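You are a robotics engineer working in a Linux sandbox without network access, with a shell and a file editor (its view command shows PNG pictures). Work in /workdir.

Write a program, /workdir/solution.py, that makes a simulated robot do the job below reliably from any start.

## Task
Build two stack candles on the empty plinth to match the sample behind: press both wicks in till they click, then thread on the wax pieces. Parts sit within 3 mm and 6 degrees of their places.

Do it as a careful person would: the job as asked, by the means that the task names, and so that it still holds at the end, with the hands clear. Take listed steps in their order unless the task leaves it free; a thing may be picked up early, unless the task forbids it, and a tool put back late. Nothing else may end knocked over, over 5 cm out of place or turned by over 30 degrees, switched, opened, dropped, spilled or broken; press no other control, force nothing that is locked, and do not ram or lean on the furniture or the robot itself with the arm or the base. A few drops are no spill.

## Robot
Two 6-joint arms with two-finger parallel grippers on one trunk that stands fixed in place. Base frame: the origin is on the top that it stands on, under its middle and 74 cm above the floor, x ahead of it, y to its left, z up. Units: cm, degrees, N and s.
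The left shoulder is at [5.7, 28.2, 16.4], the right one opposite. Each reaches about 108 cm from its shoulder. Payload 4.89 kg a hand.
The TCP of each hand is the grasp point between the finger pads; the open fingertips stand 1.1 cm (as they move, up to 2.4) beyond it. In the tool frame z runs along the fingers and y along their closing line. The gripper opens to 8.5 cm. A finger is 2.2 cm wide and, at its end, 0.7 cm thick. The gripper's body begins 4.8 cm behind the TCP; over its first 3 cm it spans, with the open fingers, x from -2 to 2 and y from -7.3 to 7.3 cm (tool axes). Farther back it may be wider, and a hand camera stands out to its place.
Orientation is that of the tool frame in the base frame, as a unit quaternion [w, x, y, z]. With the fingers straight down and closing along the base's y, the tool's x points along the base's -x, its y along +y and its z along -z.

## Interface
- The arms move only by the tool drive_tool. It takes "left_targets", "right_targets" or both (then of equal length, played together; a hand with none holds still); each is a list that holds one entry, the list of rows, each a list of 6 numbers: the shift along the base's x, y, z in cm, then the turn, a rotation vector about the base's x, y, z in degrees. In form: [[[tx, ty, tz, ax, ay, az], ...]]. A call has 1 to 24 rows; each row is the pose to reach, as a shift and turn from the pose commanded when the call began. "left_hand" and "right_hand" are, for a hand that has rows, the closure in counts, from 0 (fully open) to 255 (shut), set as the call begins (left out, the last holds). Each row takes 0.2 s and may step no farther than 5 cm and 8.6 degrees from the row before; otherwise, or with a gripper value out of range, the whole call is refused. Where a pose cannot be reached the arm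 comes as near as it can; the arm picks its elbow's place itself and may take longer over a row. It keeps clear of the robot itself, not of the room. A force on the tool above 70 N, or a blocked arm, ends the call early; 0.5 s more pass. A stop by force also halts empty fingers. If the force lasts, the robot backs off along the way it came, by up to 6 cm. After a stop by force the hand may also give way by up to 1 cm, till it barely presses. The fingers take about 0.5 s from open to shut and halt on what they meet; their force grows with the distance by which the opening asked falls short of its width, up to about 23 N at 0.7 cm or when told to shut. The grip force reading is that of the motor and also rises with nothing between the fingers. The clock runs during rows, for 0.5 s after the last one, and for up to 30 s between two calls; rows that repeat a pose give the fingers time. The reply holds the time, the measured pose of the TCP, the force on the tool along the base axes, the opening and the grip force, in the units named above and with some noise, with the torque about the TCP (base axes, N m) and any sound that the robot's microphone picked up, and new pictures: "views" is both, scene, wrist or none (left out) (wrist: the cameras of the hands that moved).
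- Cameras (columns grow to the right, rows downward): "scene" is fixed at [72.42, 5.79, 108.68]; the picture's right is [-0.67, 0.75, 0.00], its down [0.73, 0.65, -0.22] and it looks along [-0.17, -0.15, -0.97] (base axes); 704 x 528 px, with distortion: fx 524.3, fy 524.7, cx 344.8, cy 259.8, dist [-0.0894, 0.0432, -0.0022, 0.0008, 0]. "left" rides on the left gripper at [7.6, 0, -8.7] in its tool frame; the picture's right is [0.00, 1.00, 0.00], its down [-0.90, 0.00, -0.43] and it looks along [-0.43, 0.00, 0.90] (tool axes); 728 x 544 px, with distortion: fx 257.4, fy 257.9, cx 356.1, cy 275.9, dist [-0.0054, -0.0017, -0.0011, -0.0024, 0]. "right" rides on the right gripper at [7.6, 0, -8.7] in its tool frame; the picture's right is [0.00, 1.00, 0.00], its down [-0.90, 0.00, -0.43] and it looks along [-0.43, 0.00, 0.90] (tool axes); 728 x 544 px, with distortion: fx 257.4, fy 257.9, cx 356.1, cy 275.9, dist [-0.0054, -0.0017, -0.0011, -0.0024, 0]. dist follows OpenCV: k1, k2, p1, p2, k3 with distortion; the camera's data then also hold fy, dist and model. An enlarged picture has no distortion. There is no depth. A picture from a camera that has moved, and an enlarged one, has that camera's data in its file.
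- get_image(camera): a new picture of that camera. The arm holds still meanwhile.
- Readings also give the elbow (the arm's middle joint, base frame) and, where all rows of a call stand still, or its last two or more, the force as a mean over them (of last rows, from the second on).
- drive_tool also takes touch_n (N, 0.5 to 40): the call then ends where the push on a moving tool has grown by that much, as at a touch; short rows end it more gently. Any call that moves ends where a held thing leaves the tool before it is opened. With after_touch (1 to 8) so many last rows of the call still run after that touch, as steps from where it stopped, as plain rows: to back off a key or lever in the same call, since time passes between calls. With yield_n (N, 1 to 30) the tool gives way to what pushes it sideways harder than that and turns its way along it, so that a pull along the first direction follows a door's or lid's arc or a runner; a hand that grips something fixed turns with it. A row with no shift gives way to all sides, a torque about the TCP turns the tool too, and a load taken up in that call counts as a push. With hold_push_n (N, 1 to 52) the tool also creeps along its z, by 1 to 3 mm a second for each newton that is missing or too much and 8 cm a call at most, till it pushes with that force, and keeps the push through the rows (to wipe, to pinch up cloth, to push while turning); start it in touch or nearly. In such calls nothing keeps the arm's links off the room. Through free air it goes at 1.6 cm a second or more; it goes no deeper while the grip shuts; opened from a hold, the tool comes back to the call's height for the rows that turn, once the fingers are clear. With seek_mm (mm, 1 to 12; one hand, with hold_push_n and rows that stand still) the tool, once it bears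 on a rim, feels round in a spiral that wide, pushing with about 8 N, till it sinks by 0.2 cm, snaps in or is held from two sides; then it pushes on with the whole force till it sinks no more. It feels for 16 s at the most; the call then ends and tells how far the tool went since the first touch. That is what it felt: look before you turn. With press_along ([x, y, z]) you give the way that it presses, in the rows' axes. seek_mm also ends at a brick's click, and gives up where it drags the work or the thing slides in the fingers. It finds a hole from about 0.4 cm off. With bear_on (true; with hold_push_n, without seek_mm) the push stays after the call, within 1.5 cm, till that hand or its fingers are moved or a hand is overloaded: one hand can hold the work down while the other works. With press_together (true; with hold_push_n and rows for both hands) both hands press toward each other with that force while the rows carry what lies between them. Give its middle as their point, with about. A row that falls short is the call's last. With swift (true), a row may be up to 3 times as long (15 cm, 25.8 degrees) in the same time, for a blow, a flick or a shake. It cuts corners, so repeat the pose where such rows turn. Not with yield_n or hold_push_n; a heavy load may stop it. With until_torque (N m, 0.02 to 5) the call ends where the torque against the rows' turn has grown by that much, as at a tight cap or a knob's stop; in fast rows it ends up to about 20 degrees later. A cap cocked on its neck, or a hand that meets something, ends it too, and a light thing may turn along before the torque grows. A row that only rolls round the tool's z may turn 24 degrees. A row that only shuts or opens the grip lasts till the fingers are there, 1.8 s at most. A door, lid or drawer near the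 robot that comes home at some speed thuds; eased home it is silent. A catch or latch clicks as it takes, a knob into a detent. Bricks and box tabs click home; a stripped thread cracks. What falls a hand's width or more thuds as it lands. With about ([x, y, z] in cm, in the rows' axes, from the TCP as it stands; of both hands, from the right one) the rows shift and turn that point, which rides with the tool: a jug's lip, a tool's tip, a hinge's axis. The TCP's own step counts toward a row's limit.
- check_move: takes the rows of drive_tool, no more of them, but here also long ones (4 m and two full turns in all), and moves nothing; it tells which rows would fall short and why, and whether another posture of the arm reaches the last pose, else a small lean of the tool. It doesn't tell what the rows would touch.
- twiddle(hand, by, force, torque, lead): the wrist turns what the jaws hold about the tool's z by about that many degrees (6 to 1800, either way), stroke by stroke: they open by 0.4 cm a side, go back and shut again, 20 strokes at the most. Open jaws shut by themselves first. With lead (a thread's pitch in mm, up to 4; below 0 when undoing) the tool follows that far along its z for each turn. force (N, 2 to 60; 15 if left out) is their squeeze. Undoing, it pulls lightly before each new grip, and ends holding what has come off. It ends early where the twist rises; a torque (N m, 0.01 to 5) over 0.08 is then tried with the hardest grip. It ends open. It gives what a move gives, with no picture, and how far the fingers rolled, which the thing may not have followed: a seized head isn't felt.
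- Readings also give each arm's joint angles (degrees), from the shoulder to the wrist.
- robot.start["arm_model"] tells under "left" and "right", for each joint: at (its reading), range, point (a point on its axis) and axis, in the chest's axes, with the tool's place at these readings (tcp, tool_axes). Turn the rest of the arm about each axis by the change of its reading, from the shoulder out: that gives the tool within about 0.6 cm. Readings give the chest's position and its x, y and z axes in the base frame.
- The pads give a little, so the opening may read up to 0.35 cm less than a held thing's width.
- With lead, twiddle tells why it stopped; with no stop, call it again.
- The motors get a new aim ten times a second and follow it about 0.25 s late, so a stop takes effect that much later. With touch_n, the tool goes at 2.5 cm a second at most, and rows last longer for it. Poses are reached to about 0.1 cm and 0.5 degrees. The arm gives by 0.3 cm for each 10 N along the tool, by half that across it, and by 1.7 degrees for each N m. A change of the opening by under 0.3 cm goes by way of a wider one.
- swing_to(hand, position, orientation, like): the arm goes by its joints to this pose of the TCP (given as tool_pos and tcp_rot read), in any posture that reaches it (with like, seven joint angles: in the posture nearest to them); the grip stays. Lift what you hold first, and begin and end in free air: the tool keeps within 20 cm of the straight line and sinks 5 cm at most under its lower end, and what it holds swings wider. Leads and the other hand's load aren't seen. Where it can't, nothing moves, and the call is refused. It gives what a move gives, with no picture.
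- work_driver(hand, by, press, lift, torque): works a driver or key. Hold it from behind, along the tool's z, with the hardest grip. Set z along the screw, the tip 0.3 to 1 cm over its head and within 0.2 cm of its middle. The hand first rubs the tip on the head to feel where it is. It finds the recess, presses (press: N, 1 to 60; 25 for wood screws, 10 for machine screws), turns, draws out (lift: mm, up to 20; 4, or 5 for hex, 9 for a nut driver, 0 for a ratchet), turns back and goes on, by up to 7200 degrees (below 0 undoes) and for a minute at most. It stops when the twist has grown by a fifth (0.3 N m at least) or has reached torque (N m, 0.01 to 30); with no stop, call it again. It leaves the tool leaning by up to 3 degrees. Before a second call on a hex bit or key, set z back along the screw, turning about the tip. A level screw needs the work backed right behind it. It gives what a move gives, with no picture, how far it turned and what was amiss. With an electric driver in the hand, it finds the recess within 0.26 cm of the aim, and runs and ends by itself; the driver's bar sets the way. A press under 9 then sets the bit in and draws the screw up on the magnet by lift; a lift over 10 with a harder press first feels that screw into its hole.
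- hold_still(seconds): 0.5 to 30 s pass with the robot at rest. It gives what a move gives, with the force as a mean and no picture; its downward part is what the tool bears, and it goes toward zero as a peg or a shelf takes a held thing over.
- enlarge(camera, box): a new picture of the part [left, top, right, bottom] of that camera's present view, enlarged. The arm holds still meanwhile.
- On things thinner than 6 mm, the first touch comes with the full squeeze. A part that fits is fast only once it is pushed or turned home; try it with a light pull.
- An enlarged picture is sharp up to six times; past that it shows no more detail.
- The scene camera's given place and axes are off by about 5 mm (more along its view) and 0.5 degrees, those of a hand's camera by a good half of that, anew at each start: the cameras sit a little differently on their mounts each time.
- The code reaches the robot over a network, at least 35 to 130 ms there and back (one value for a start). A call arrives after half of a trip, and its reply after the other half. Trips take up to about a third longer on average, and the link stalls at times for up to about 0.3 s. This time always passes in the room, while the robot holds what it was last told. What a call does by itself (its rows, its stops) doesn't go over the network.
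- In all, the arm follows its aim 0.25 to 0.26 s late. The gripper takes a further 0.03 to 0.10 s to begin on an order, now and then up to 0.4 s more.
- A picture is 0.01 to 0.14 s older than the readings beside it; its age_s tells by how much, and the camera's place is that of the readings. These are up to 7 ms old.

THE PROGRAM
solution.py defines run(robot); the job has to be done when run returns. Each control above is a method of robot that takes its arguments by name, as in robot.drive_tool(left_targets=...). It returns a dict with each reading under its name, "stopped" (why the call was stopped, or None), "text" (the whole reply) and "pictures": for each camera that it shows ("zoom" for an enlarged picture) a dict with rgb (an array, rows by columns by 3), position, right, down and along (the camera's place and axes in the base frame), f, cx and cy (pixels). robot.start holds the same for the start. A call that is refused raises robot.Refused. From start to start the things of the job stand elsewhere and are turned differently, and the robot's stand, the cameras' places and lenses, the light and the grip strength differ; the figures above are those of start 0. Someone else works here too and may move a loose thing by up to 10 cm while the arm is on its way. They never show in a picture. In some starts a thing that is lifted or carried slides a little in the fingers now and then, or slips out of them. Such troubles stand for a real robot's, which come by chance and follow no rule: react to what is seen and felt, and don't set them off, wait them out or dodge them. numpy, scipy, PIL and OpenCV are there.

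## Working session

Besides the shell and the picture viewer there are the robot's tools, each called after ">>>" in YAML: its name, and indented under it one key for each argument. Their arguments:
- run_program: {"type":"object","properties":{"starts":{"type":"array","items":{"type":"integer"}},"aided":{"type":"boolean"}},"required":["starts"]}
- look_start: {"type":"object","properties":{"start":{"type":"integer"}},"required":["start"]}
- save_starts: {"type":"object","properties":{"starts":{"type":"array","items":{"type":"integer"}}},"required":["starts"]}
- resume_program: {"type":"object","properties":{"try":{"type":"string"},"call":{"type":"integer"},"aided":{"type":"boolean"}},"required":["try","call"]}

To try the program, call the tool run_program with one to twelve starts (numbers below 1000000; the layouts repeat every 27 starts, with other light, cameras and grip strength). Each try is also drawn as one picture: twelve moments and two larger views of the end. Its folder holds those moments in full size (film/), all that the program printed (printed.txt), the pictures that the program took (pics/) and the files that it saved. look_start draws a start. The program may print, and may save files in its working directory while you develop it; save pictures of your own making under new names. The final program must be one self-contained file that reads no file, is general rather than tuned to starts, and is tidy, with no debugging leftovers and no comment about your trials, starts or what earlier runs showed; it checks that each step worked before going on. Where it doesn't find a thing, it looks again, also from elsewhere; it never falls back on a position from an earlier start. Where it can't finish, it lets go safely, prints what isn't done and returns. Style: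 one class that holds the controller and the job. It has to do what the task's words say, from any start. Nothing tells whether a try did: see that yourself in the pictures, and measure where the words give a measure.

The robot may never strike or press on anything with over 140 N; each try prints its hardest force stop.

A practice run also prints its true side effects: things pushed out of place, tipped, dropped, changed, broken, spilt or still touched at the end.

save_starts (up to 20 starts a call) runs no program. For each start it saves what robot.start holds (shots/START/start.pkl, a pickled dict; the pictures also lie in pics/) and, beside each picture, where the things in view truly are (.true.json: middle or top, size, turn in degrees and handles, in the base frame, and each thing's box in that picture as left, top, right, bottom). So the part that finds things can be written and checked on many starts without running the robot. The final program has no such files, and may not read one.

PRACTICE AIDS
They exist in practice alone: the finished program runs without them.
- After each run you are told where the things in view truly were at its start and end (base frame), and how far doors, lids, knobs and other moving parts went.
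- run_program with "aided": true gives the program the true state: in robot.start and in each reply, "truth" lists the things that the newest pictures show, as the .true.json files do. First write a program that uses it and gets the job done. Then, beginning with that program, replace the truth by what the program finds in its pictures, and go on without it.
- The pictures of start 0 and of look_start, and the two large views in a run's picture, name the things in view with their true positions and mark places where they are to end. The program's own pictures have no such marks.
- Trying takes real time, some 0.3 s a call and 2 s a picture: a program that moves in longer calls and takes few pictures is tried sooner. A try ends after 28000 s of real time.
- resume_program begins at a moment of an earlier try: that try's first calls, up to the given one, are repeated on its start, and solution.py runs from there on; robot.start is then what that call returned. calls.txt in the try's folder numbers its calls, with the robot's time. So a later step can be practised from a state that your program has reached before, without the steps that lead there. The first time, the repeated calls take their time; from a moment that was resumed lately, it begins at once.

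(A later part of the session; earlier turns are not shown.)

```bash
cd /workdir && cat src/6_job.py
```

```text
    # ---- Looking about ----

    def survey(self):
        """Views of the whole table from both hands, which end parked."""
        views = []
        for hand in SIDES:
            self.shift(hand, max(0, 40 - self.pose(hand)[2]) * UP, 3.5)
        for pose in (*SURVEY, PARKED):
            for hand in SIDES:
                self.move(hand, mirrored(pose, hand))
                views.append(self.photo(hand))
        return views

    def views_of(self, point, distance, count=2, tilts=(10, 30)):
        """Views of a point from several sides, as far as an arm can get there."""
        options = []
        for hand in [self.load.hand] if self.load else SIDES:
            poses = np.array([[*point, heading, tilt] for heading in np.arange(0.0, 360, 30) for tilt in tilts])
            poses[:, :3] -= tool_axes(poses) @ (CAMERA + distance * SIGHT)
            poses = list(poses[self.room(hand, poses, load=self.load).min(1) > 1])
            options.append((len(poses) * (1 if self.parked(hand) else 2), hand, poses))
        _, hand, poses = max(options, key=lambda option: option[0])
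        views = []
        while poses and len(views) < count:
            pose = min(poses, key=lambda pose: angle_between(pose[3], self.pose(hand)[3]) - 2 * pose[4])
            poses = [other for other in poses if angle_between(other[3], pose[3]) > 50]
            if self.travel(hand, pose):
                views.append(self.photo(hand))
                if self.load:
                    self.blot(views[-1], views[-1].free, [self.tool(hand)[0]], [self.load.part.radius + 1])
        return views

    def search_points(self):
        return list(self.table.origin + SEARCH_POINTS @ self.table.axes.T)

    def search(self, part, near):
        """Find a part that is not where it was, in whatever pose it has come to rest."""
        for point in [near * [1, 1, 0], *self.search_points()]:
            part.origin = None
            views = self.views_of(point, 42)
            if views and not self.find_parts([part], views, True, near=point, within=45):
                views = self.views_of(part.origin, 24, 3, (10, 30, 50))
                if not views or not self.find_parts([part], views, True, near=part.origin, within=8):
                    return
        part.origin = None
        raise RuntimeError(f"the {part.name} is nowhere to be seen")

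    def search_plinth(self):
        for point in [self.plinth.origin] * bool(self.plinth) + self.search_points():
            views = self.views_of(point, 42)
            if views and self.find_plinth(views):
                return
        raise RuntimeError("the plinth is nowhere to be seen")

    def still_there(self, part, hand):
        """Look at a part from close by and note its place. Returns whether it is about where it was."""
        view, before = self.photo(hand), part.origin
        if lean_of(part.axes) > 1:
            fit = self.fit(self.model_of(part), part.origin, part.axes, [view], (0.5, 0.5, 0.05), 2)
            part.origin, part.axes = fit.origin, fit.axes
            found = fit.outline > 0.35
        else:
            found = not self.find_parts([part], [view], near=before, within=14)
        if not found:
            self.search(part, before)
        return found and np.linalg.norm(part.origin - before) < 1

    # ---- Gripping ----

    @staticmethod
    def grasp(part, hand, heading, tilt, ground=0.0, usual=True):
        """A way to grip a part: the pose, the width to grip, and the poses before it.

        The usual way has the pads' lower front corners beside the part's axis, just above its foot.
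        Otherwise the pads' ends take the part by its waist. A standing wick is neared from above its tip.
        """
        wick, width = part.shape == "wick", 2 * part.radius
        if usual:
            height, anchor = STUD_LENGTH + 0.2 if wick else 0.28, (-PAD_HALF_WIDTH - 0.1, 0, fingertip(width) - 0.12)
        else:
            height, anchor = part.waist, (-0.78 * np.sin(np.radians(tilt)), 0, fingertip(width) - 0.5)
        pose = np.r_[part.origin + height * part.axes[:, 2], heading, tilt]
        axes = tool_axes(pose)
        pose[:3] -= axes @ anchor
        pose[2] = max(pose[2], ground + 0.25 + PAD_HALF_WIDTH * abs(axes[2, 0]) - fingertip(width) * axes[2, 2])
        near = drawn_back(pose)
        high = raised(near, 14 * max(part.axes[2, 2], 0) * wick)
        return SimpleNamespace(hand=hand, usual=usual, width=width, opening=width + 1.6,
                               pose=pose, near=near, high=high)

    def grasps(self, part, hand):
        """The ways to grip a part as it rests, each with a cost for the regrasps that would follow."""
        lean, top = lean_of(part.axes), heading_of(part.axes[:, 2])
        if 10 < lean < 170:
            sides = [(top, lean), (top + 180, -lean)]
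        else:
            sides = [(heading, -180 * (lean > 90)) for heading in np.arange(0.0, 360, 15)]
        ground = self.ground(middle_of(part))
        for heading, lean in sides:
            if TABLE_TILTS[0] - 8 < TILT - lean < TABLE_TILTS[1]:
                yield 0, self.grasp(part, hand, heading, TILT - lean, ground)
            for tilt in (*np.linspace(*TABLE_TILTS, 6), FLIP_TILTS[1]):
                left_over = abs(tilt + lean - np.clip(tilt + lean, *TABLE_TILTS))
                cost = 3.5 + left_over / 20 + 6 * (left_over > 72)
                if part.shape != "wick" or abs(tilt + lean) > SEATING_TILTS[0]:
                    yield cost, self.grasp(part, hand, heading, tilt, ground, usual=False)

    @staticmethod
    def hold_of(part, grasp, position, axes):
        """A part in the hand, with its pose in the frame of a tool."""
        return SimpleNamespace(part=part, hand=grasp.hand, usual=grasp.usual, width=grasp.width, opening=grasp.opening,
                               origin=(part.origin - position) @ axes, axes=axes.T @ part.axes, tries=0)

    def usual_hold(self, part, hand):
        upright = self.part(f"{part.colour} {part.shape}")
        upright.origin = np.zeros(3)
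        grasp = self.grasp(upright, hand, 0.0, TILT)
        return self.hold_of(upright, grasp, grasp.pose[:3], tool_axes(grasp.pose))

    @staticmethod
    def carrying(load, point, heading, tilts=SEATING_TILTS):
        """The pose at which the held part has its foot at a point and is as upright as the tilts allow."""
        pose = np.r_[point, heading, np.clip(np.degrees(np.arctan2(load.axes[0, 2], -load.axes[2, 2])), *tilts)]
        pose[:3] -= tool_axes(pose) @ load.origin
        return pose

    def times_tried(self, hand, pose):
        """How often the like of a pose has been used for the present part. It counts against using it again."""
        return sum(used == hand and np.linalg.norm((pose - other)[:3]) < 2.5 and angle_between(pose[3], other[3]) < 25
                   for used, other in self.tries)

    def ranked_grasps(self, part):
        """The grasps that have room, both at the part and at its candle, from the best down."""
        options = []
        for hand in SIDES:
            seatings = self.seatings(self.usual_hold(part, hand))
            for cost, grasp in sorted(self.grasps(part, hand), key=lambda option: option[0]):
                if options and -cost < max(merit for merit, _ in options):
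                    break
                path = [grasp.high, grasp.near, grasp.pose, raised(grasp.pose, LIFT)]
                if self.arm_spheres(hand, np.array(path))[2].min() > 0:
                    room = self.room(hand, self.steps(path, 1.5), grasp.opening, [part]).min()
                    onward = [merit - angle_between(grasp.pose[3], heading) / 200 for merit, heading in seatings]
                    cost += angle_between(grasp.pose[3], self.pose(hand)[3]) / 300 + 0.3 * self.parked(hand)
                    cost += self.times_tried(hand, grasp.pose)
                    if room > 0:
                        options.append((merit_of(room) + max(onward, default=-4) * grasp.usual - cost, grasp))
        return [grasp for _, grasp in sorted(options, key=lambda option: -option[0])]

    def pick(self, part):
        """Grip a part and lift it. If it has been moved, only note where it is now."""
        for grasp in self.ranked_grasps(part):
            self.tries.append((grasp.hand, grasp.pose))
            if self.travel(grasp.hand, grasp.high, grasp.opening):
                break
        else:
            self.search(part, part.origin)
            raise RuntimeError(f"no hand has room to grip the {part.name}")
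        hand = grasp.hand
        if not self.still_there(part, hand):
            return
        ground = self.ground(middle_of(part))
        grasp = self.grasp(part, hand, *grasp.pose[3:], ground, grasp.usual)
        if grasp.high[2] > grasp.near[2] + 1:
            self.move(hand, grasp.near)
            if not self.still_there(part, hand):
                return
        if not self.move(hand, grasp.near, grasp.pose, touch_n=6):
            self.grip(hand, grasp.width - SQUEEZE)
            if abs(self.opening(hand) - grasp.width) < 0.5:
                self.load = self.hold_of(part, grasp, *self.tool(hand))
                part.origin = None
                self.shift(hand, LIFT * UP)
                return
            self.grip(hand, grasp.opening)
        self.move(hand, grasp.near)
        self.search(part, part.origin)

    def holds_well(self, view):
        """Measure how the part sits in the fingers. Returns whether it can be put in place like that."""
        load, (position, tool) = self.load, view.tool
        model, usual = self.model_of(load.part), self.usual_hold(load.part, load.hand)
        origin, axes, frame = position + tool @ load.origin, tool @ load.axes, tool @ usual.axes
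        slid = self.fit(self.model(model.points, model.colour), origin, axes, [view], 1.0, 0, (1, 0.5, 0.2)).origin
        fits = [self.fit(model, origin, axes, [view], (0.3, 0.3, 0.04), (2, 0.2, 0), (0.35, 0.2, 0.1, 0.06), frame),
                self.fit(model, slid, axes, [view], 1.0, (2, 0.5, 0), (0.12, 0.08, 0.06), frame),
                self.fit(model, slid, axes, [view], 1.0, 20, (1, 0.6, 0.3, 0.15, 0.08))]
        fit = fits[np.argmax(np.subtract([fit.outline + fit.hole + fit.rod for fit in fits], (0, 0.2, 0.4)))]
        if fit.outline + fit.hole + fit.rod < 0.6:
            return False
        load.origin, load.axes = (fit.origin - position) @ tool, tool.T @ fit.axes
        # A piece that doesn't show its bore is likely askew, so it is threaded only as a last resort.
        if fit.hole < 0.5 and fit.rod < 0.3 and len(self.tries) < 8:
            return False
        return np.linalg.norm(load.origin - usual.origin) < 0.6 and lean_of(usual.axes.T @ load.axes) < 6

    def let_go(self):
        """Open the fingers and draw them back."""
        load, self.load = self.load, None
        position, axes = self.tool(load.hand)
        load.part.origin, load.part.axes = position + axes @ load.origin, axes @ load.axes
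        self.grip(load.hand, load.opening, yield_n=YIELD)
        self.shift(load.hand, -STAND_OFF * axes[:, 2])

    def free_spots(self):
        """Spots on the table that are easy to reach and far from its edges and from all things, the best first."""
        spots = TABLE[::10, ::10].reshape(-1, 3)
        space = np.minimum(self.gaps(spots + UP).min(1), self.inset(spots) - 4)
        return spots[np.argsort(np.linalg.norm(spots - WORK_SPOT, axis=1) / 6 - space.clip(None, 12))[:15]]

    def set_down(self):
        """Stand the held part, as upright as the hand can, where there is most room to grip it anew."""
        load, hand = self.load, self.load.hand
        pose = self.carrying(load, 0 * UP, 0.0, TABLE_TILTS)
        if lean_of(tool_axes(pose) @ load.axes) > 35:
            pose = self.carrying(load, 0 * UP, 0.0, FLIP_TILTS)
        spheres, up = self.hand_spheres(hand), tool_axes(pose)[2]
        lowest = -(spheres[:, :3] @ up - spheres[:, 3]).min()  # the TCP's height with the hand just clear of the table
        pose[2] = max(pose[2] - (self.model_of(load.part).points @ (up @ load.axes)).min(), lowest)
        for spot in self.free_spots():
            poses = [np.r_[spot + turned(heading) @ pose[:3], heading, pose[4]] for heading in np.arange(0.0, 360, 30)]
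            paths = [self.steps([raised(low, LIFT), low, drawn_back(low)]) for low in poses]
            rooms = [self.room(hand, path, load.opening, load=load).min(1).clip(None, 3) for path in paths]
            for choice in np.argsort([-room.mean() for room in rooms])[:3]:
                if rooms[choice].min() > 0 and self.travel(hand, paths[choice][0]):
                    self.shift(hand, (max(pose[2] - 2, lowest) - pose[2] - LIFT) * UP, 0.35, touch_n=2)
                    self.let_go()
                    return
        raise RuntimeError(f"there is no free spot for the {load.part.name}")

    # ---- Building ----

    def seat_of(self, part, number):
        """Where a part's foot belongs in a candle."""
        names = [other.name for other in self.candles[number]]
        below = self.candles[number][1:names.index(part.name)]
        height = SEAT - part.height if part.shape == "wick" else SEAT + sum(other.height for other in below)
        return self.socket(number) + height * UP

    def seating(self, load, heading, seat):
        """The poses for putting the held part on its seat: two to look from, one above it and one on it."""
        wick, seated = load.part.shape == "wick", self.carrying(load, seat, heading)
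        above = raised(seated, (PLINTH[2] + 1 if wick else WICK_TOP + 1.3) - seat[2])
        back = SAMPLE_STAND[2] * wick * UP - 5.5 * level(heading)
        looks = [above + np.r_[back + 5 * side * level(heading + 90), 0, 0] for side in (-1, 1)]
        return [*looks, above, seated]

    def seatings(self, load):
        """Merit and heading of each way in which the held part can be put in place."""
        options, hand, seat = [], load.hand, self.seat_of(load.part, self.number)
        aside = [part for part in self.candles[self.number] if part.placed or part.name == load.part.name]
        aside.append(self.plinth)
        for heading in np.arange(0.0, 360, 15):
            *looks, above, seated = path = self.seating(load, heading, seat)
            if self.arm_spheres(hand, np.array(path))[2].min() > 0:
                room = min(self.room(hand, self.steps([*looks, above]), load.width, aside, load).min(),
                           self.room(hand, self.steps([above, seated, drawn_back(seated)]), load.opening, aside).min())
                if room > 0:
                    options.append((merit_of(room) - self.times_tried(hand, seated), heading))
        return options

    def ranked_seatings(self, load):
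        heading = self.pose(load.hand)[3]
        options = sorted(self.seatings(load), key=lambda option: angle_between(option[1], heading) / 200 - option[0])
        return [self.seating(load, heading, self.seat_of(load.part, self.number)) for _, heading in options]

    def measure_seat(self, part, views):
        """The part's seat, from two close views of the socket or the wick's tip; None if they don't show it."""
        if part.shape == "wick":
            model, place = self.model(holes=[((PLINTH[2] - SOCKET_BEVEL) * UP, SOCKET_RADIUS, 1)]), 0 * UP
            slack = 0.5, 0
        else:
            model, place = self.model(rod=np.linspace(-5, -0.4, 24)), WICK_TOP * UP
            slack = (0.5, 0.5, 0), (0.3, 0.3, 0)
        place = place + self.socket(self.number)
        for reach in ((1.2, 0.8, 0.4), (0.7, 0.4, 0.2, 0.1, 0.07)):
            fit = self.fit(model, place, np.eye(3), views, *slack, reach)
            place[:2] = fit.origin[:2]
        if max(fit.hole, fit.rod) < 0.5:
            return None
        offset = (place - self.socket(self.number)) * [1, 1, 0]
        if np.linalg.norm(offset) > 0.6:
            self.note_plinth(self.plinth.origin + offset, self.plinth.axes)
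        return np.r_[place[:2], self.seat_of(part, self.number)[2]]

    def align(self, load, seat):
        """Bring the held part upright over its seat. The joints stick in short steps, so each try takes a run-up."""
        lead = load.origin + load.axes[:, 2] * (0 if load.part.shape == "wick" else load.part.height / 2)
        position, axes = self.tool(load.hand)
        turn = np.cross(axes @ load.axes[:, 2], UP)
        axes = Rotation.from_rotvec(turn).as_matrix() @ axes
        for gain in (1, 0.8, 0.5, 0.5, 0.4, 0.4, 0.4, 0.4):
            error = (seat - position - axes @ lead) * [1, 1, 0]
            if gain < 1 and np.linalg.norm(error) < 0.025:
                break
            turns = np.tile(np.degrees(turn) * (gain == 1), (len(RUN_UP), 1))
            self.drive(load.hand, np.c_[RUN_UP + gain * error, turns], yield_n=YIELD)
            position, axes = self.tool(load.hand)

    def press(self, hand):
        """Press the held part down little by little till the wick clicks."""
        for _ in range(16):
            if self.clicked[self.number] or self.readings[f"{hand}_ft_force"][2] > 10:
                break
            self.lower(hand, self.aims[hand][0][2] - 0.07, 1)

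    def descend(self, load, seated):
        """Bring the aligned part down to where it can be let go. Returns whether it got there.

        A gripped piece can lever a clicked wick loose, so it is only set on the tip and left to slide down.
        Where the wick has yet to click, the part is taken all the way to its seat and pressed.
        """
        hand, height, blocked = load.hand, seated[2], False
        if load.part.shape == "wick":
            self.clicked[self.number] = False
        if self.clicked[self.number]:
            height += WICK_TOP - ENTRY - self.seat_of(load.part, self.number)[2]
            blocked = self.lower(hand, height, 0.4, touch_n=4)
        if not blocked and not self.clicked[self.number]:
            height = seated[2]
            if not self.lower(hand, height + 1, 0.8, touch_n=4):
                self.lower(hand, height - 0.6, 0.07, touch_n=2.5)
                self.press(hand)
        return self.pose(hand)[2] < height + 0.5

    def put_in_place(self):
        """Press the held wick into its socket, or thread the held piece on its wick.

        Returns False if the part has to be gripped anew.
        """
        load = self.load
        part, hand = load.part, load.hand
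        load.tries += 1
        for first, second, _, seated in self.ranked_seatings(load):
            self.tries.append((hand, seated))
            if self.travel(hand, first):
                break
        else:
            return False
        views = [self.photo(hand, CLOSE_UP)]
        self.move(hand, second)
        views.append(self.photo(hand, CLOSE_UP))
        if not self.holds_well(views[1]):
            return False
        seat = self.measure_seat(part, views)
        if seat is None:
            self.search_plinth()
            return True
        above, seated = self.seating(load, first[3], seat)[2:]
        self.move(hand, above)
        self.align(load, seat)
        if not self.descend(load, seated):
            self.shift(hand, (above[2] - self.pose(hand)[2]) * UP)
            raise RuntimeError(f"the {part.name} met something above its seat")
        self.let_go()
        self.check_seated(part, [self.photo(hand)])
        return True

    def check_seated(self, part, views=()):
        """Note whether a part is on its seat. If the views don't show it there, look from elsewhere."""
        seat = self.seat_of(part, self.number)
        part.origin, part.axes = seat, np.eye(3)
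        part.placed = self.shows(views, part, seat) or self.shows(self.views_of(seat, 24), part, seat)
        if not part.placed:
            part.origin = None

    def press_again(self, part):
        """Click a wick that is loose, by gripping and pressing the topmost part of its candle."""
        for hand in sorted(SIDES, key=self.parked):
            load = self.usual_hold(part, hand)
            for *_, seated in self.ranked_seatings(load):
                self.tries.append((hand, seated))
                pose = raised(seated, 0.3 * (part.shape == "wick"))
                if self.travel(hand, drawn_back(pose), load.opening):
                    if not self.move(hand, pose, touch_n=6):
                        self.grip(hand, load.width - SQUEEZE)
                        self.press(hand)
                        self.grip(hand, load.opening, yield_n=YIELD)
                    self.move(hand, drawn_back(pose))
                    return

    def secure(self, part):
        """See that the wick under a placed part is fast. If it stays silent, the loose one may be the other."""
        for _ in range(4):
            if not self.clicked[self.number]:
                self.press_again(part)
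        if not self.clicked[self.number]:
            self.clicked = [False, False]

    def notice_loss(self, part):
        """If the part has left the fingers, find out where it went."""
        load = self.load
        if load and self.opening(load.hand) < load.width - SQUEEZE + 0.3:
            print(f"The {part.name} slipped out of the fingers.")
            place, self.load = self.tool(load.hand)[0], None
            self.ask("drive_tool", **{f"{load.hand}_targets": [[[0] * 6]], f"{load.hand}_hand": 100})
            if np.linalg.norm((place - self.socket(self.number))[:2]) < 3:
                self.check_seated(part)
            if not part.placed:
                self.search(part, place)

    def install(self, part):
        """Get a part from the table to its place in the candle, going over any step that fails."""
        self.tries, problems = [], 0
        for _ in range(30):
            try:
                self.notice_loss(part)
                if part.placed:
                    self.secure(part)
                    return
                if self.load:
                    if not (self.load.usual and self.load.tries < 3 and self.put_in_place()):
                        self.set_down()
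                        self.search(part, part.origin)
                elif part.origin is None:
                    self.search(part, self.socket(self.number))
                else:
                    self.pick(part)
            except RuntimeError as problem:
                print(f"Trouble with the {part.name}: {problem}")
                problems += 1
                if problems == 8:
                    break
        self.empty_hand()

    def empty_hand(self):
        """Put down whatever is still held: on a free spot, or else gently on what lies below."""
        if self.load:
            try:
                self.set_down()
            except RuntimeError:
                if self.load:
                    self.shift(self.load.hand, -self.pose(self.load.hand)[2] * UP, 1, touch_n=2)
                    self.let_go()

    def find_all(self):
        views = self.survey()
        self.find_table(views)
        self.calibrate(views)
        self.find_sample(views)
        if not self.find_plinth(views):
            self.search_plinth()
        self.find_parts(self.find_parts(self.parts, views), views, tumbled=True)

    def build(self):
        """Put in both wicks, then the pieces from the lowest up, and look the candles over."""
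        self.find_all()
        steps = sorted((self.seat_of(part, number)[2], number, count)
                       for number, candle in enumerate(self.candles) for count, part in enumerate(candle))
        for _, number, count in steps:
            self.number = number
            if all(part.placed for part in self.candles[number][:count]):
                self.install(self.candles[number][count])
        for number, (*_, top) in enumerate(self.candles):
            self.number = number
            if top.placed:
                self.secure(top)
                self.check_seated(top)

    def run(self):
        """Do the job, end with the hands empty and clear whatever happens, and tell what is done."""
        for step in (self.build, self.empty_hand, lambda: self.park("left"), lambda: self.park("right")):
            try:
                step()
            except (RuntimeError, ValueError, cv2.error) as problem:
                print(f"Stopped: {problem}")
        for number, candle in enumerate(self.candles):
            undone = [f"{part.name} not in place" for part in candle if not part.placed]
            undone += ["wick not heard to click"] * (not self.clicked[number])
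            print(f"Candle {number + 1}: {', '.join(undone) or 'done'}")


def run(robot):
    CandleBuilder(robot).run()
```

```bash
cd /workdir && cat src/4_arm.py src/5_move.py
```

```text
    # ---- The arms among the things ----

    def hand_spheres(self, hand, opening=None):
        """The gripper and its camera as spheres in the tool frame: x, y, z, radius and the room to keep round it."""
        opening = self.opening(hand) if opening is None else opening
        half, tip = opening / 2, fingertip(opening)
        finger = [(x, half + 0.35, tip - back, 0.6, 0.1) for x in (-0.6, 0.6) for back in (0.5, 1.4, 2.3, 3.2)]
        finger += [(0, half + 1.3, tip - 4.0, 1.1, 0.2), (0, half + 2.4, tip - 5.1, 1.3, 0.2),
                   (0, half / 2 + 4.1, tip / 2 - 6.8, 1.5, 0.3), (0, 5.6, -8.5, 1.8, 0.3), (0, 1.6, -6.9, 2.1, 0.3)]
        finger += [(x, y, z, 1.0, 0.2) for x in (-1.1, 1.1)
                   for y, z in np.linspace((half + 0.8, tip - 4.6), (1.3, -7.7), 4)[:3]]
        body = [(0, 0, z, 4.0, 0.8) for z in (-11, -14, -17, -20.5)]
        body += [(-4, 0, -10.4, 2.6, 0.5), (7.9, 0, -10.1, 2.2, 0.5), (5, 0, -13, 2.2, 0.5)]
        return np.r_[finger, np.multiply(finger, [1, -1, 1, 1, 1]), body]

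    @staticmethod
    def arm_spheres(hand, poses):
        """Centres and radii of spheres along the arm at each pose, and the degrees left to a joint's limit."""
        mirror = np.array([1, -SIDES[hand], 1])
        axes = tool_axes(poses)
        x, z = axes[..., 0] * mirror, axes[..., 2] * mirror
        wrist = poses[:, :3] * mirror - 24.2 * z
        away = np.linalg.norm((wrist - RIGHT_SHOULDER)[:, :2], axis=1)
        pan = heading_of((wrist - RIGHT_SHOULDER).T) - np.degrees(np.arcsin(np.minimum(13.4 / away, 1)))
        out, across = level(pan), level(pan + 90)
        link = unit(np.cross(across, z))
        forearm_end = wrist + 10 * link - 13.4 * across
        reach, rise = ((forearm_end - RIGHT_SHOULDER) * out).sum(1), forearm_end[:, 2] - RIGHT_SHOULDER[2]
        cosine = (reach ** 2 + rise ** 2 - UPPER_ARM ** 2 - FOREARM ** 2) / (2 * UPPER_ARM * FOREARM)
        bend = np.arccos(cosine.clip(-1, 1))
        lift = np.arctan2(reach, rise) - np.arctan2(FOREARM * np.sin(bend), UPPER_ARM + FOREARM * np.cos(bend))
        flex = np.degrees(lift + bend - np.arctan2(link[:, 2], -(link * out).sum(1)))
        roll = np.degrees(np.arctan2((np.cross(link, x) * z).sum(1), (link * x).sum(1)))
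        slack = np.min([150 - abs(pan), 4 * (away - 19), 85 - abs(np.degrees(lift)), np.degrees(bend) - 18,
                        155 - np.degrees(bend), flex + 55, 260 - flex, 166 - abs(roll)], 0)
        shoulder = np.broadcast_to(RIGHT_SHOULDER, wrist.shape)
        elbow = shoulder + UPPER_ARM * (np.sin(lift)[:, None] * out + np.cos(lift)[:, None] * UP)
        limbs = ((shoulder, shoulder + 14.5 * across, 4, 6.5),
                 (shoulder + 13.8 * across, elbow + 13.8 * across, 8, 5.0),
                 (elbow + 14.5 * across, elbow, 3, 6.5),
                 (elbow, forearm_end, 8, 4.4),
                 (forearm_end, wrist + 10 * link, 3, 4.5),
                 (wrist + 11 * link, wrist, 3, 4.5))
        centres = np.concatenate([np.linspace(start, end, count, axis=1) for start, end, count, _ in limbs], 1)
        return centres * mirror, np.concatenate([[radius] * count for *_, count, radius in limbs]), slack

    def prisms(self, but=()):
        """All that stands on the table, as prisms: centres, axes, half sizes and roundings."""
        prisms = [(np.array(centre), np.eye(3), half, rounding) for centre, half, rounding in ROBOT_STAND]
        if self.plinth and not any(other is self.plinth for other in but):
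            prisms.append((self.plinth.origin, self.plinth.axes, PLINTH, 1.0))
        if self.stand:
            prisms.append((self.stand.origin, self.stand.axes, np.add(SAMPLE_STAND, [0, 0, PLINTH[2]]), 0.0))
        for part in self.known_parts(but):
            bodies = [(part.radius, part.height)] + [(0.4, WICK_LENGTH)] * (part.shape == "wick")
            prisms += [(part.origin + part.axes[:, 2] * height / 2, part.axes, (radius, radius, height / 2), radius)
                       for radius, height in bodies]
        return [np.array(column, np.float32) for column in zip(*prisms)]

    def gaps(self, points, but=()):
        """The distance of each point from each thing on the table, save those in but."""
        middles, axes, halves, roundings = self.prisms(but)
        local = (np.float32(points) @ np.hstack(axes)).reshape(*points.shape[:-1], -1, 3)
        return prism_gap(local - np.einsum("pi,pij->pj", middles, axes), halves, roundings)

    def room(self, hand, poses, opening=None, but=(), load=None):
        """How many centimetres each sphere of the arm has to spare at each pose; below zero where it can't be.

        The other arm is taken to be parked. The things in but are left out.
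        load is a part in the hand, with its pose in the tool frame.
        """
        own = self.hand_spheres(hand, opening)
        hand_count = len(own)
        if load:
            own = np.r_[own, self.load_spheres(load)]
        held = poses[:, None, :3] + own[:, :3] @ tool_axes(poses).transpose(0, 2, 1)
        arm, arm_radii, slack = self.arm_spheres(hand, poses)
        centres = np.float32(np.concatenate([held, arm], 1))
        radii = np.r_[own[:, 3] + own[:, 4], arm_radii + 1.0]
        gaps = self.gaps(centres, but)
        own_base = list(SIDES).index(hand)
        gaps[:, len(own):len(own) + 12, own_base] = np.inf
        gaps = gaps.min(2)
        bulky = np.r_[np.flatnonzero(own[:hand_count, 3] > 1.7), hand_count:centres.shape[1]]
        gaps[:, bulky] = np.minimum(gaps[:, bulky], centres[:, bulky, 2] + 1)
        # A wall may stand a little beyond either end of the table, or behind the robot.
        to_end = self.table.half[0] - abs((centres - self.table.origin) @ self.table.axes[:, 0])
        gaps = np.minimum(gaps, np.minimum(to_end, centres[..., 0] + 10) + WALL_GAP)
        parked = mirrored(PARKED, other_hand(hand))
        other_arm, other_radii, _ = self.arm_spheres(other_hand(hand), parked[None])
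        other_grip = parked[:3] - np.outer([3, 12], tool_axes(parked)[:, 2])
        apart = np.linalg.norm(centres[:, bulky, None] - np.r_[other_arm[0], other_grip], axis=3)
        gaps[:, bulky] = np.minimum(gaps[:, bulky], (apart - np.r_[other_radii + 3, 10, 12]).min(2))
        apart = np.linalg.norm(held[:, :, None] - arm[:, None, :22], axis=3) - arm_radii[:22]
        gaps[:, :len(own)] = np.minimum(gaps[:, :len(own)], apart.min(2))
        return np.c_[gaps - radii, slack / 5]

    @staticmethod
    def load_spheres(load):
        part = load.part
        spheres = [(*(part.radius - 0.9) * way + height * UP, 0.95, 0.2)
                   for way in circle(6) for height in (0.8, part.height - 0.8)]
        if part.shape == "wick":
            spheres += [(0, 0, height, 0.7, 0.5) for height in np.arange(3, WICK_LENGTH, 1.5)]
        spheres = np.array(spheres)
        return np.c_[load.origin + spheres[:, :3] @ load.axes.T, spheres[:, 3:]]

    @staticmethod
    def steps(waypoints, length=2.0, angle=4.0):
        """Poses along straight lines through waypoints."""
        poses = [waypoints[0]]
        for start, end in zip(waypoints, waypoints[1:]):
            size = max(np.linalg.norm((end - start)[:3]) / length, np.linalg.norm((end - start)[3:]) / angle)
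            poses += list(np.linspace(start, end, int(size) + 2)[1:])
        return np.array(poses)

    def routes(self, hand, goal, opening):
        """The waypoints of ways to a pose, the short ones with room to spare first."""
        start = self.pose(hand)
        plain, winding = [], []
        for laps in (-1, 0, 1):
            end = goal + [0, 0, 0, 360 * (laps + np.round((start[3] - goal[3]) / 360)), 0]
            for height in (0, 12, 18, 24, 30, 38, 46):
                first, last = (raised(pose, max(0, height - pose[2])) for pose in (start, end))
                plain.append([start, first, last, end])
                if height > 20:
                    for y in (0, 15, 30):
                        middle = np.array([45, SIDES[hand] * y, height, (start[3] + end[3]) / 2, 20])
                        plain.append([start, first, middle, last, end])
                    plain.append([start, first, np.r_[first[:4], 10], np.r_[last[:4], 10], last, end])
            for _ in range(400):
                first, middle, last = np.linspace(start, end, 3) + self.chance.uniform(*DETOUR, (3, 5))
                winding.append([start, first, middle, last, end])
        least = np.minimum(self.room(hand, np.array([start, goal]), opening, load=self.load).min(0) - 0.2, 0)

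        def clear(routes):
            paths = [self.steps(waypoints) for waypoints in routes]
            queue = sorted((len(poses), number, False) for number, poses in enumerate(paths))
            while queue:
                cost, number, rated = heapq.heappop(queue)
                if rated:
                    yield routes[number]
                elif self.arm_spheres(hand, paths[number])[2].min() > 5 * least[-1]:
                    room = self.room(hand, paths[number], opening, load=self.load)
                    cost += (np.maximum(3 - room.min(1), 0) ** 2).sum() + 3 * (paths[number][:, 2] < CRUISE).sum()
                    if (room > least).all():
                        heapq.heappush(queue, (cost, number, True))

        for routes in (plain, winding):
            yield from islice(clear(routes), 12)
    # ---- Moving ----

    def rows(self, hand, poses):
        """Poses as shifts and turns from the commanded pose. The turns run on past half a lap."""
        position, axes = self.aims[hand]
        turns = Rotation.from_matrix(tool_axes(poses) @ axes.T).as_rotvec(degrees=True)
        for before, turn in zip(turns, turns[1:]):
            if np.linalg.norm(turn - before) > 180:
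                turn -= 360 * unit(turn)
        return np.c_[poses[:, :3] - position, turns]

    def drive(self, hand, rows, **options):
        """Play rows of shifts and turns. Returns whether a touch ended them."""
        stopped = self.ask("drive_tool", **{f"{hand}_targets": [rows.tolist()]}, **options)["stopped"]
        position = self.aims[hand][0] + rows[-1, :3]
        axes = Rotation.from_rotvec(rows[-1, 3:], degrees=True).as_matrix() @ self.aims[hand][1]
        shift = self.tool(hand)[0] - position
        turn = Rotation.from_matrix(self.tool(hand)[1] @ axes.T).as_rotvec()
        short = np.linalg.norm(shift) > 1 or np.linalg.norm(turn) > 0.05
        # The commanded pose can't be read, so the estimate of it is drawn toward the measured one.
        share = 1 if stopped or short else 0.25
        self.aims[hand] = position + share * shift, Rotation.from_rotvec(share * turn).as_matrix() @ axes
        touched = bool(stopped) and "as was asked" in stopped
        if not touched and (stopped or short):
            raise RuntimeError(stopped or "the arm fell short of its aim")
        return touched

    def move(self, hand, *waypoints, **options):
        """Go along straight lines through poses. Returns whether a touch ended the move."""
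        poses = [self.pose(hand)]
        poses[0][3] += 360 * np.round((waypoints[0][3] - poses[0][3]) / 360)
        for waypoint in waypoints:
            if len(poses) == 1 or abs(waypoint - poses[-1]).max() > 0.01:
                poses += [*self.steps([poses[-1], waypoint], 3.5, 6.5)[1:], waypoint]
        return any(self.drive(hand, self.rows(hand, np.array(poses[first:first + 20])), **options)
                   for first in range(1, len(poses), 20))

    def shift(self, hand, offset, step=2.0, **options):
        """Go straight by an offset, leaving all else as it is. Returns whether a touch ended the move."""
        count = min(int(np.linalg.norm(offset) / step) + 1, 24)
        return self.drive(hand, np.outer(np.arange(1, count + 1) / count, np.r_[offset, 0, 0, 0]), **options)

    def lower(self, hand, height, step, **options):
        """Go straight down to a height, as a yielding tool does best. Returns whether a touch ended the move."""
        return self.shift(hand, (height - self.aims[hand][0][2]) * UP, step, yield_n=YIELD, **options)

    def grip(self, hand, opening, **options):
        self.shift(hand, np.zeros(3), **{f"{hand}_hand": int(np.clip(255 * (1 - opening / 8.5), 0, 255))}, **options)

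    def travel(self, hand, goal, opening=None, alone=False):
        """Go to a pose round whatever stands in the way, with the other arm parked. Returns whether there is a way."""
        for waypoints in self.routes(hand, goal, opening):
            if not alone:
                self.park(other_hand(hand))
            rows = self.rows(hand, self.steps(waypoints, 25, 40)[1:25])
            if "fall short" not in self.ask("check_move", **{f"{hand}_targets": [rows.tolist()]})["text"]:
                if opening and abs(self.opening(hand) - opening) > 0.2:
                    self.grip(hand, opening)
                self.move(hand, *waypoints[1:])
                return True
        return False

    def park(self, hand):
        if not self.parked(hand) and not self.travel(hand, mirrored(PARKED, hand), alone=True):
            raise RuntimeError(f"the {hand} arm has no clear way out")

    def parked(self, hand):
        return np.linalg.norm(self.pose(hand)[:3] - mirrored(PARKED, hand)[:3]) < 2
```

```bash
cd /workdir && ls runs/033_start26 && grep -n -i -E "slip|thud|pop" runs/033_start26/log.txt | head -40; cat dev.py | head -120
```

```text
calls.txt
dump.pkl
film
film.png
log.txt
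pics
printed.txt
solution.py
31:[91|120]    heard thud
40:[111|147]    heard thud
49:[130|172]    heard thud
58:[150|203]    heard thud
67:[168|228]    heard thud
76:[186|254]    heard thud
97:[236|326]    heard thud, thud


import pickle, time
class Dev(CandleBuilder):
    def __init__(s, robot):
        super().__init__(robot); s.f = open("log.txt", "w"); s.n = 0; s.truth = robot.start.get("truth"); s.dump = []; s.sounds = ""; s.t0 = time.time(); s.fits = []
    def say(s, *a):
        print(f"[{s.n}|{s.readings['time']:.0f}]", *a, file=s.f, flush=True)
    def ask(s, c, **a):
        r = super().ask(c, **a); s.n += 1
        if r.get("truth"): s.truth = r["truth"]
        if c == "check_move" and "fall short" in r["text"]: s.say("   check", r["text"][:150]); s.sounds += "c"
        if r.get("heard"): s.say("   heard", r["heard"]); s.sounds += "".join(w[0] for w in re.findall("snap|click|pop|thud", str(r["heard"])))
        if r.get("stopped") and "as was asked" not in r["stopped"]: s.say("   STOPPED", r["stopped"]); s.sounds += "X"
        if "touch_n" in a and (r.get("stopped") or a["touch_n"] < 3):
            h = [k[:-8] for k in a if k.endswith("_targets")][0]; s.say("   touch", a["touch_n"], bool(r.get("stopped")), r[h + "_tool_pos"], r[h + "_ft_force"], r[h + "_grip_width"])
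        return r
    def view(s, hand, picture):
        v = super().view(hand, picture); v.n = s.n; return v
    def fit(s, *a, **k):
        r = super().fit(*a, **k); s.fits = s.fits[-5:] + [r]; return r
    def true(s, part, near):
        c = [t for t in s.truth or [] if (("wick" in t["name"]) if part.shape == "wick" else t["name"] == f"{part.colour} wax {part.shape}")]
        return min(c, key=lambda t: np.linalg.norm(t["centre"] - near)) if c else None
    def err(s, part, origin, axes):
        c = origin + axes[:, 2] * (WICK_LENGTH if part.shape == "wick" else part.height) / 2; t = s.true(part, c)
        return f"err {(c - t['centre']).round(2)} tilt {lean_of(axes):.1f}/{t['tilt']}" if t else f"at {origin.round(2)} lean {lean_of(axes):.1f}"
    def install(s, part):
        s.say("==", part.name, s.number); s.sounds += "|"; super().install(part)
    def ranked_grasps(s, part):
        r = super().ranked_grasps(part)
        s.say(" grasp", part.origin.round(1), *([r[0].hand, r[0].usual, r[0].pose[3:].round(), "room %.1f" % s.room(r[0].hand, s.steps([r[0].high, r[0].near, r[0].pose]), r[0].opening, [part]).min()] if r else ["NONE"])); return r
    def still_there(s, part, hand):
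        b = part.origin; r = super().still_there(part, hand)
        s.say(" look", r, "moved", (part.origin - b).round(2), s.err(part, part.origin, part.axes))
        if not r: s.sounds += "M"
        return r
    def search(s, part, near):
        s.say(" search", near.round(1)); s.sounds += "S"; super().search(part, near); s.say(" found", part.origin.round(1), s.err(part, part.origin, part.axes))
    def search_plinth(s):
        s.say(" search plinth"); s.sounds += "L"; super().search_plinth(); s.say(" plinth", s.plinth.origin.round(2))
    def set_down(s):
        s.say(" set down"); s.sounds += "D"; super().set_down()
    def press_again(s, part):
        s.say(" press again"); s.sounds += "P"; super().press_again(part)
    def press(s, hand):
        n = s.n; super().press(hand)
        if s.n > n: s.say(" pressed", s.n - n, s.pose(hand)[2].round(2), s.readings[hand + "_ft_force"], s.readings[hand + "_ft_torque"])
    def holds_well(s, view):
        l = s.load; before = l.origin.copy(), l.axes.copy(); r = super().holds_well(view)
        f = max(s.fits[-3:], key=lambda f: f.outline + f.hole + f.rod - 0.2 * [g is f for g in s.fits[-3:]].index(True)); u = s.usual_hold(l.part, l.hand)
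        d = (l.origin - u.origin) @ u.axes; a = np.degrees(l.axes[:, 2] @ u.axes)
        s.say(" hold", r, "d", d.round(2), "lean", a[:2].round(1), f"o {f.outline:.2f} h {f.hole:.2f} r {f.rod:.2f} w {s.opening(l.hand)}", s.err(l.part, f.origin, f.axes))
        s.dump.append(("hold", view.n, l.hand, l.part.colour + " " + l.part.shape, view.tool, s.opening(l.hand), before, f, dict(s.mounts))); return r
    def measure_seat(s, part, views):
        r = super().measure_seat(part, views); f = s.fits[-1]
        t = [t for t in s.truth or [] if "wick" in t["name"] and np.linalg.norm((t["centre"] - f.origin)[:2]) < 1.5]
        s.say(" target", f.origin.round(2), "off", (f.origin - s.socket(s.number))[:2].round(2), f"lean {lean_of(f.axes):.1f} h {f.hole:.2f} r {f.rod:.2f}", "heading", round(s.pose(s.load.hand)[3]), [(k["centre"], k["tilt"]) for k in t])
        s.dump.append(("target", [v.n for v in views], s.load.hand, part.shape, [v.tool for v in views], s.opening(s.load.hand), s.socket(s.number), f, dict(s.mounts))); return r
    def align(s, load, place):
        n = s.n; super().align(load, place); p, R = s.tool(load.hand)
        s.say(" align", s.n - n, (p + R @ (load.origin + load.axes[:, 2] * load.part.height / 2) - place)[:2].round(2), p, f"lean {lean_of(R @ load.axes):.1f}")
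    def let_go(s):
        s.sounds += "."; p, R = s.tool(s.load.hand); s.say(" let go at", (p + R @ s.load.origin - s.seat_of(s.load.part, s.number)).round(2)); super().let_go()
    def check_seated(s, part, view=()):
        n = s.n; super().check_seated(part, view); s.say(" seated", part.placed, s.n - n, s.err(part, s.seat_of(part, s.number), np.eye(3)))
    def run(s):
        try: super().run()
        finally:
            pickle.dump(s.dump, open("dump.pkl", "wb")); print(s.sounds, s.n, "calls", round(s.readings["time"]), "s", round(time.time() - s.t0), "real")


def run(robot):
    Dev(robot).run()
```

```bash
cd /workdir && sed -n 86,135p runs/033_start26/log.txt | cut -c1-220; cat runs/033_start26/printed.txt | tail -20; sed -n 225,245p runs/033_start26/calls.txt | cut -c1-250
```

```text
[208|283] == purple drum 0
[208|283]  grasp [ 29.6 -38.2  -0. ] right True [180.  50.] room 4.2
[213|290]  look True moved [0.12 0.12 0.  ] err [-0.01  0.14  0.  ] tilt 0.0/0
[221|302]  hold True d [ 0.08 -0.23 -0.02] lean [0.1 0.2] o 0.50 h 0.80 r 0.00 w 3.8 err [ 0.06  0.19 -0.03] tilt 0.3/0
[221|302]  target [ 29.13 -18.89  19.3 ] off [0.08 0.04] lean 0.0 h 0.00 r 0.92 heading 180 [([29.1, -19.1, 10.3], 0)]
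[223|305]  align 1 [ 0.   -0.02] [ 30.16 -19.14  23.37] lean 0.2
[224|307]  let go at [0.07 0.03 7.92]
[227|310]  seated True 0 err [-0.05  0.27 -0.  ] tilt 0.0/0
[227|310] == yellow ball 1
[227|310]  grasp [ 46.1 -19.6  -0. ] right True [240.  50.] room 3.7
[231|316]  look True moved [0.01 0.06 0.  ] err [-0.07  0.18  0.  ] tilt 0.0/0
[236|326]    heard thud, thud
[236|326]    STOPPED stopped in row 12 (right hand): the held thing left the tool; the commanded pose is now the measured one
[237|327]  search [ 35.8 -10.   23.9]
[274|372]  search [26.3 -9.3  0. ]
[314|436]  search [26.3 -9.3  0. ]
[351|481]  search [26.3 -9.3  0. ]
[388|526]  search [26.3 -9.3  0. ]
[428|579]  search [26.3 -9.3  0. ]
[465|624]  search [26.3 -9.3  0. ]
[503|670] == orange cone 0
[503|670]  grasp [44.1 34.4  0. ] right True [135.  50.] room 4.1
[508|678]  look True moved [ 0.06  0.12 -0.  ] err [ 0.07  0.04 -0.  ] tilt 0.0/0
[517|692]  hold True d [ 0.05 -0.15 -0.01] lean [ 0. -0.] o 0.27 h 0.85 r 0.00 w 4.41 err [ 0.04  0.12 -0.03] tilt 0.2/0
[517|692]  target [ 29.18 -18.99  19.3 ] off [ 0.13 -0.06] lean 0.0 h 0.00 r 0.92 heading 135 [([29.1, -19.1, 10.3], 0)]
[520|697]  align 2 [-0.02 -0.  ] [ 29.68 -19.74  23.16] lean 0.4
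[521|698]  let go at [ 0.18 -0.01  5.13]
[524|701]  seated True 0 err [-0.05  0.17 -0.  ] tilt 0.0/0
[524|701] == cream dome 0
[524|701]  grasp [ 47.  -27.5  -0. ] right True [135.  50.] room 4.2
[528|706]  look True moved [0.15 0.06 0.  ] err [0.07 0.08 0.  ] tilt 0.0/0
[536|718]  hold True d [-0.02 -0.13  0.12] lean [0.1 0.2] o 0.69 h 0.77 r 0.00 w 3.2 err [0.07 0.09 0.  ] tilt 0.3/1
[536|718]  target [ 29.16 -18.99  19.3 ] off [ 0.12 -0.06] lean 0.0 h 0.00 r 0.63 heading 135 [([29.1, -19.1, 10.3], 0)]
[541|725]  align 4 [-0.    0.01] [ 29.76 -19.74  23.18] lean 0.3
[542|727]  let go at [ 0.09 -0.06  2.3 ]
[545|729]  seated True 0 err [-0.05  0.17 -0.  ] tilt 0.0/0
[551|735]  seated True 6 err [-0.05  0.17 -0.  ] tilt 0.0/0
Trouble with the wick: stopped in row 4 (right hand): the held thing left the tool; the commanded pose is now the measured one
The wick slipped out of the fingers.
Trouble with the yellow ball: stopped in row 12 (right hand): the held thing left the tool; the commanded pose is now the measured one
The yellow ball slipped out of the fingers.
Trouble with the yellow ball: the yellow ball is nowhere to be seen
Trouble with the yellow ball: the yellow ball is nowhere to be seen
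Trouble with the yellow ball: the yellow ball is nowhere to be seen
Trouble with the yellow ball: the yellow ball is nowhere to be seen
Trouble with the yellow ball: the yellow ball is nowhere to be seen
Trouble with the yellow ball: the yellow ball is nowhere to be seen
Trouble with the yellow ball: the yellow ball is nowhere to be seen
Candle 1: done
Candle 2: yellow ball not in place, purple dome not in place
|s.|XPs|.t|.t|.t|.t|.t|.t|.|.|ttXSSSSSSS|.|. 553 calls 738 s 649 real
225 308.4 s drive_tool
226 310.0 s drive_tool
227 310.1 s get_image
228 310.6 s check_move
229 311.6 s drive_tool
230 315.9 s drive_tool
231 316.0 s get_image
232 320.5 s drive_tool
233 321.4 s drive_tool
234 322.8 s drive_tool
235 323.1 s check_move
236 326.0 s drive_tool
237 327.1 s drive_tool
238 327.2 s check_move
239 329.6 s drive_tool
240 329.6 s get_image
241 329.8 s check_move
242 333.4 s drive_tool
243 333.5 s get_image
244 333.7 s check_move
245 335.7 s drive_tool
```

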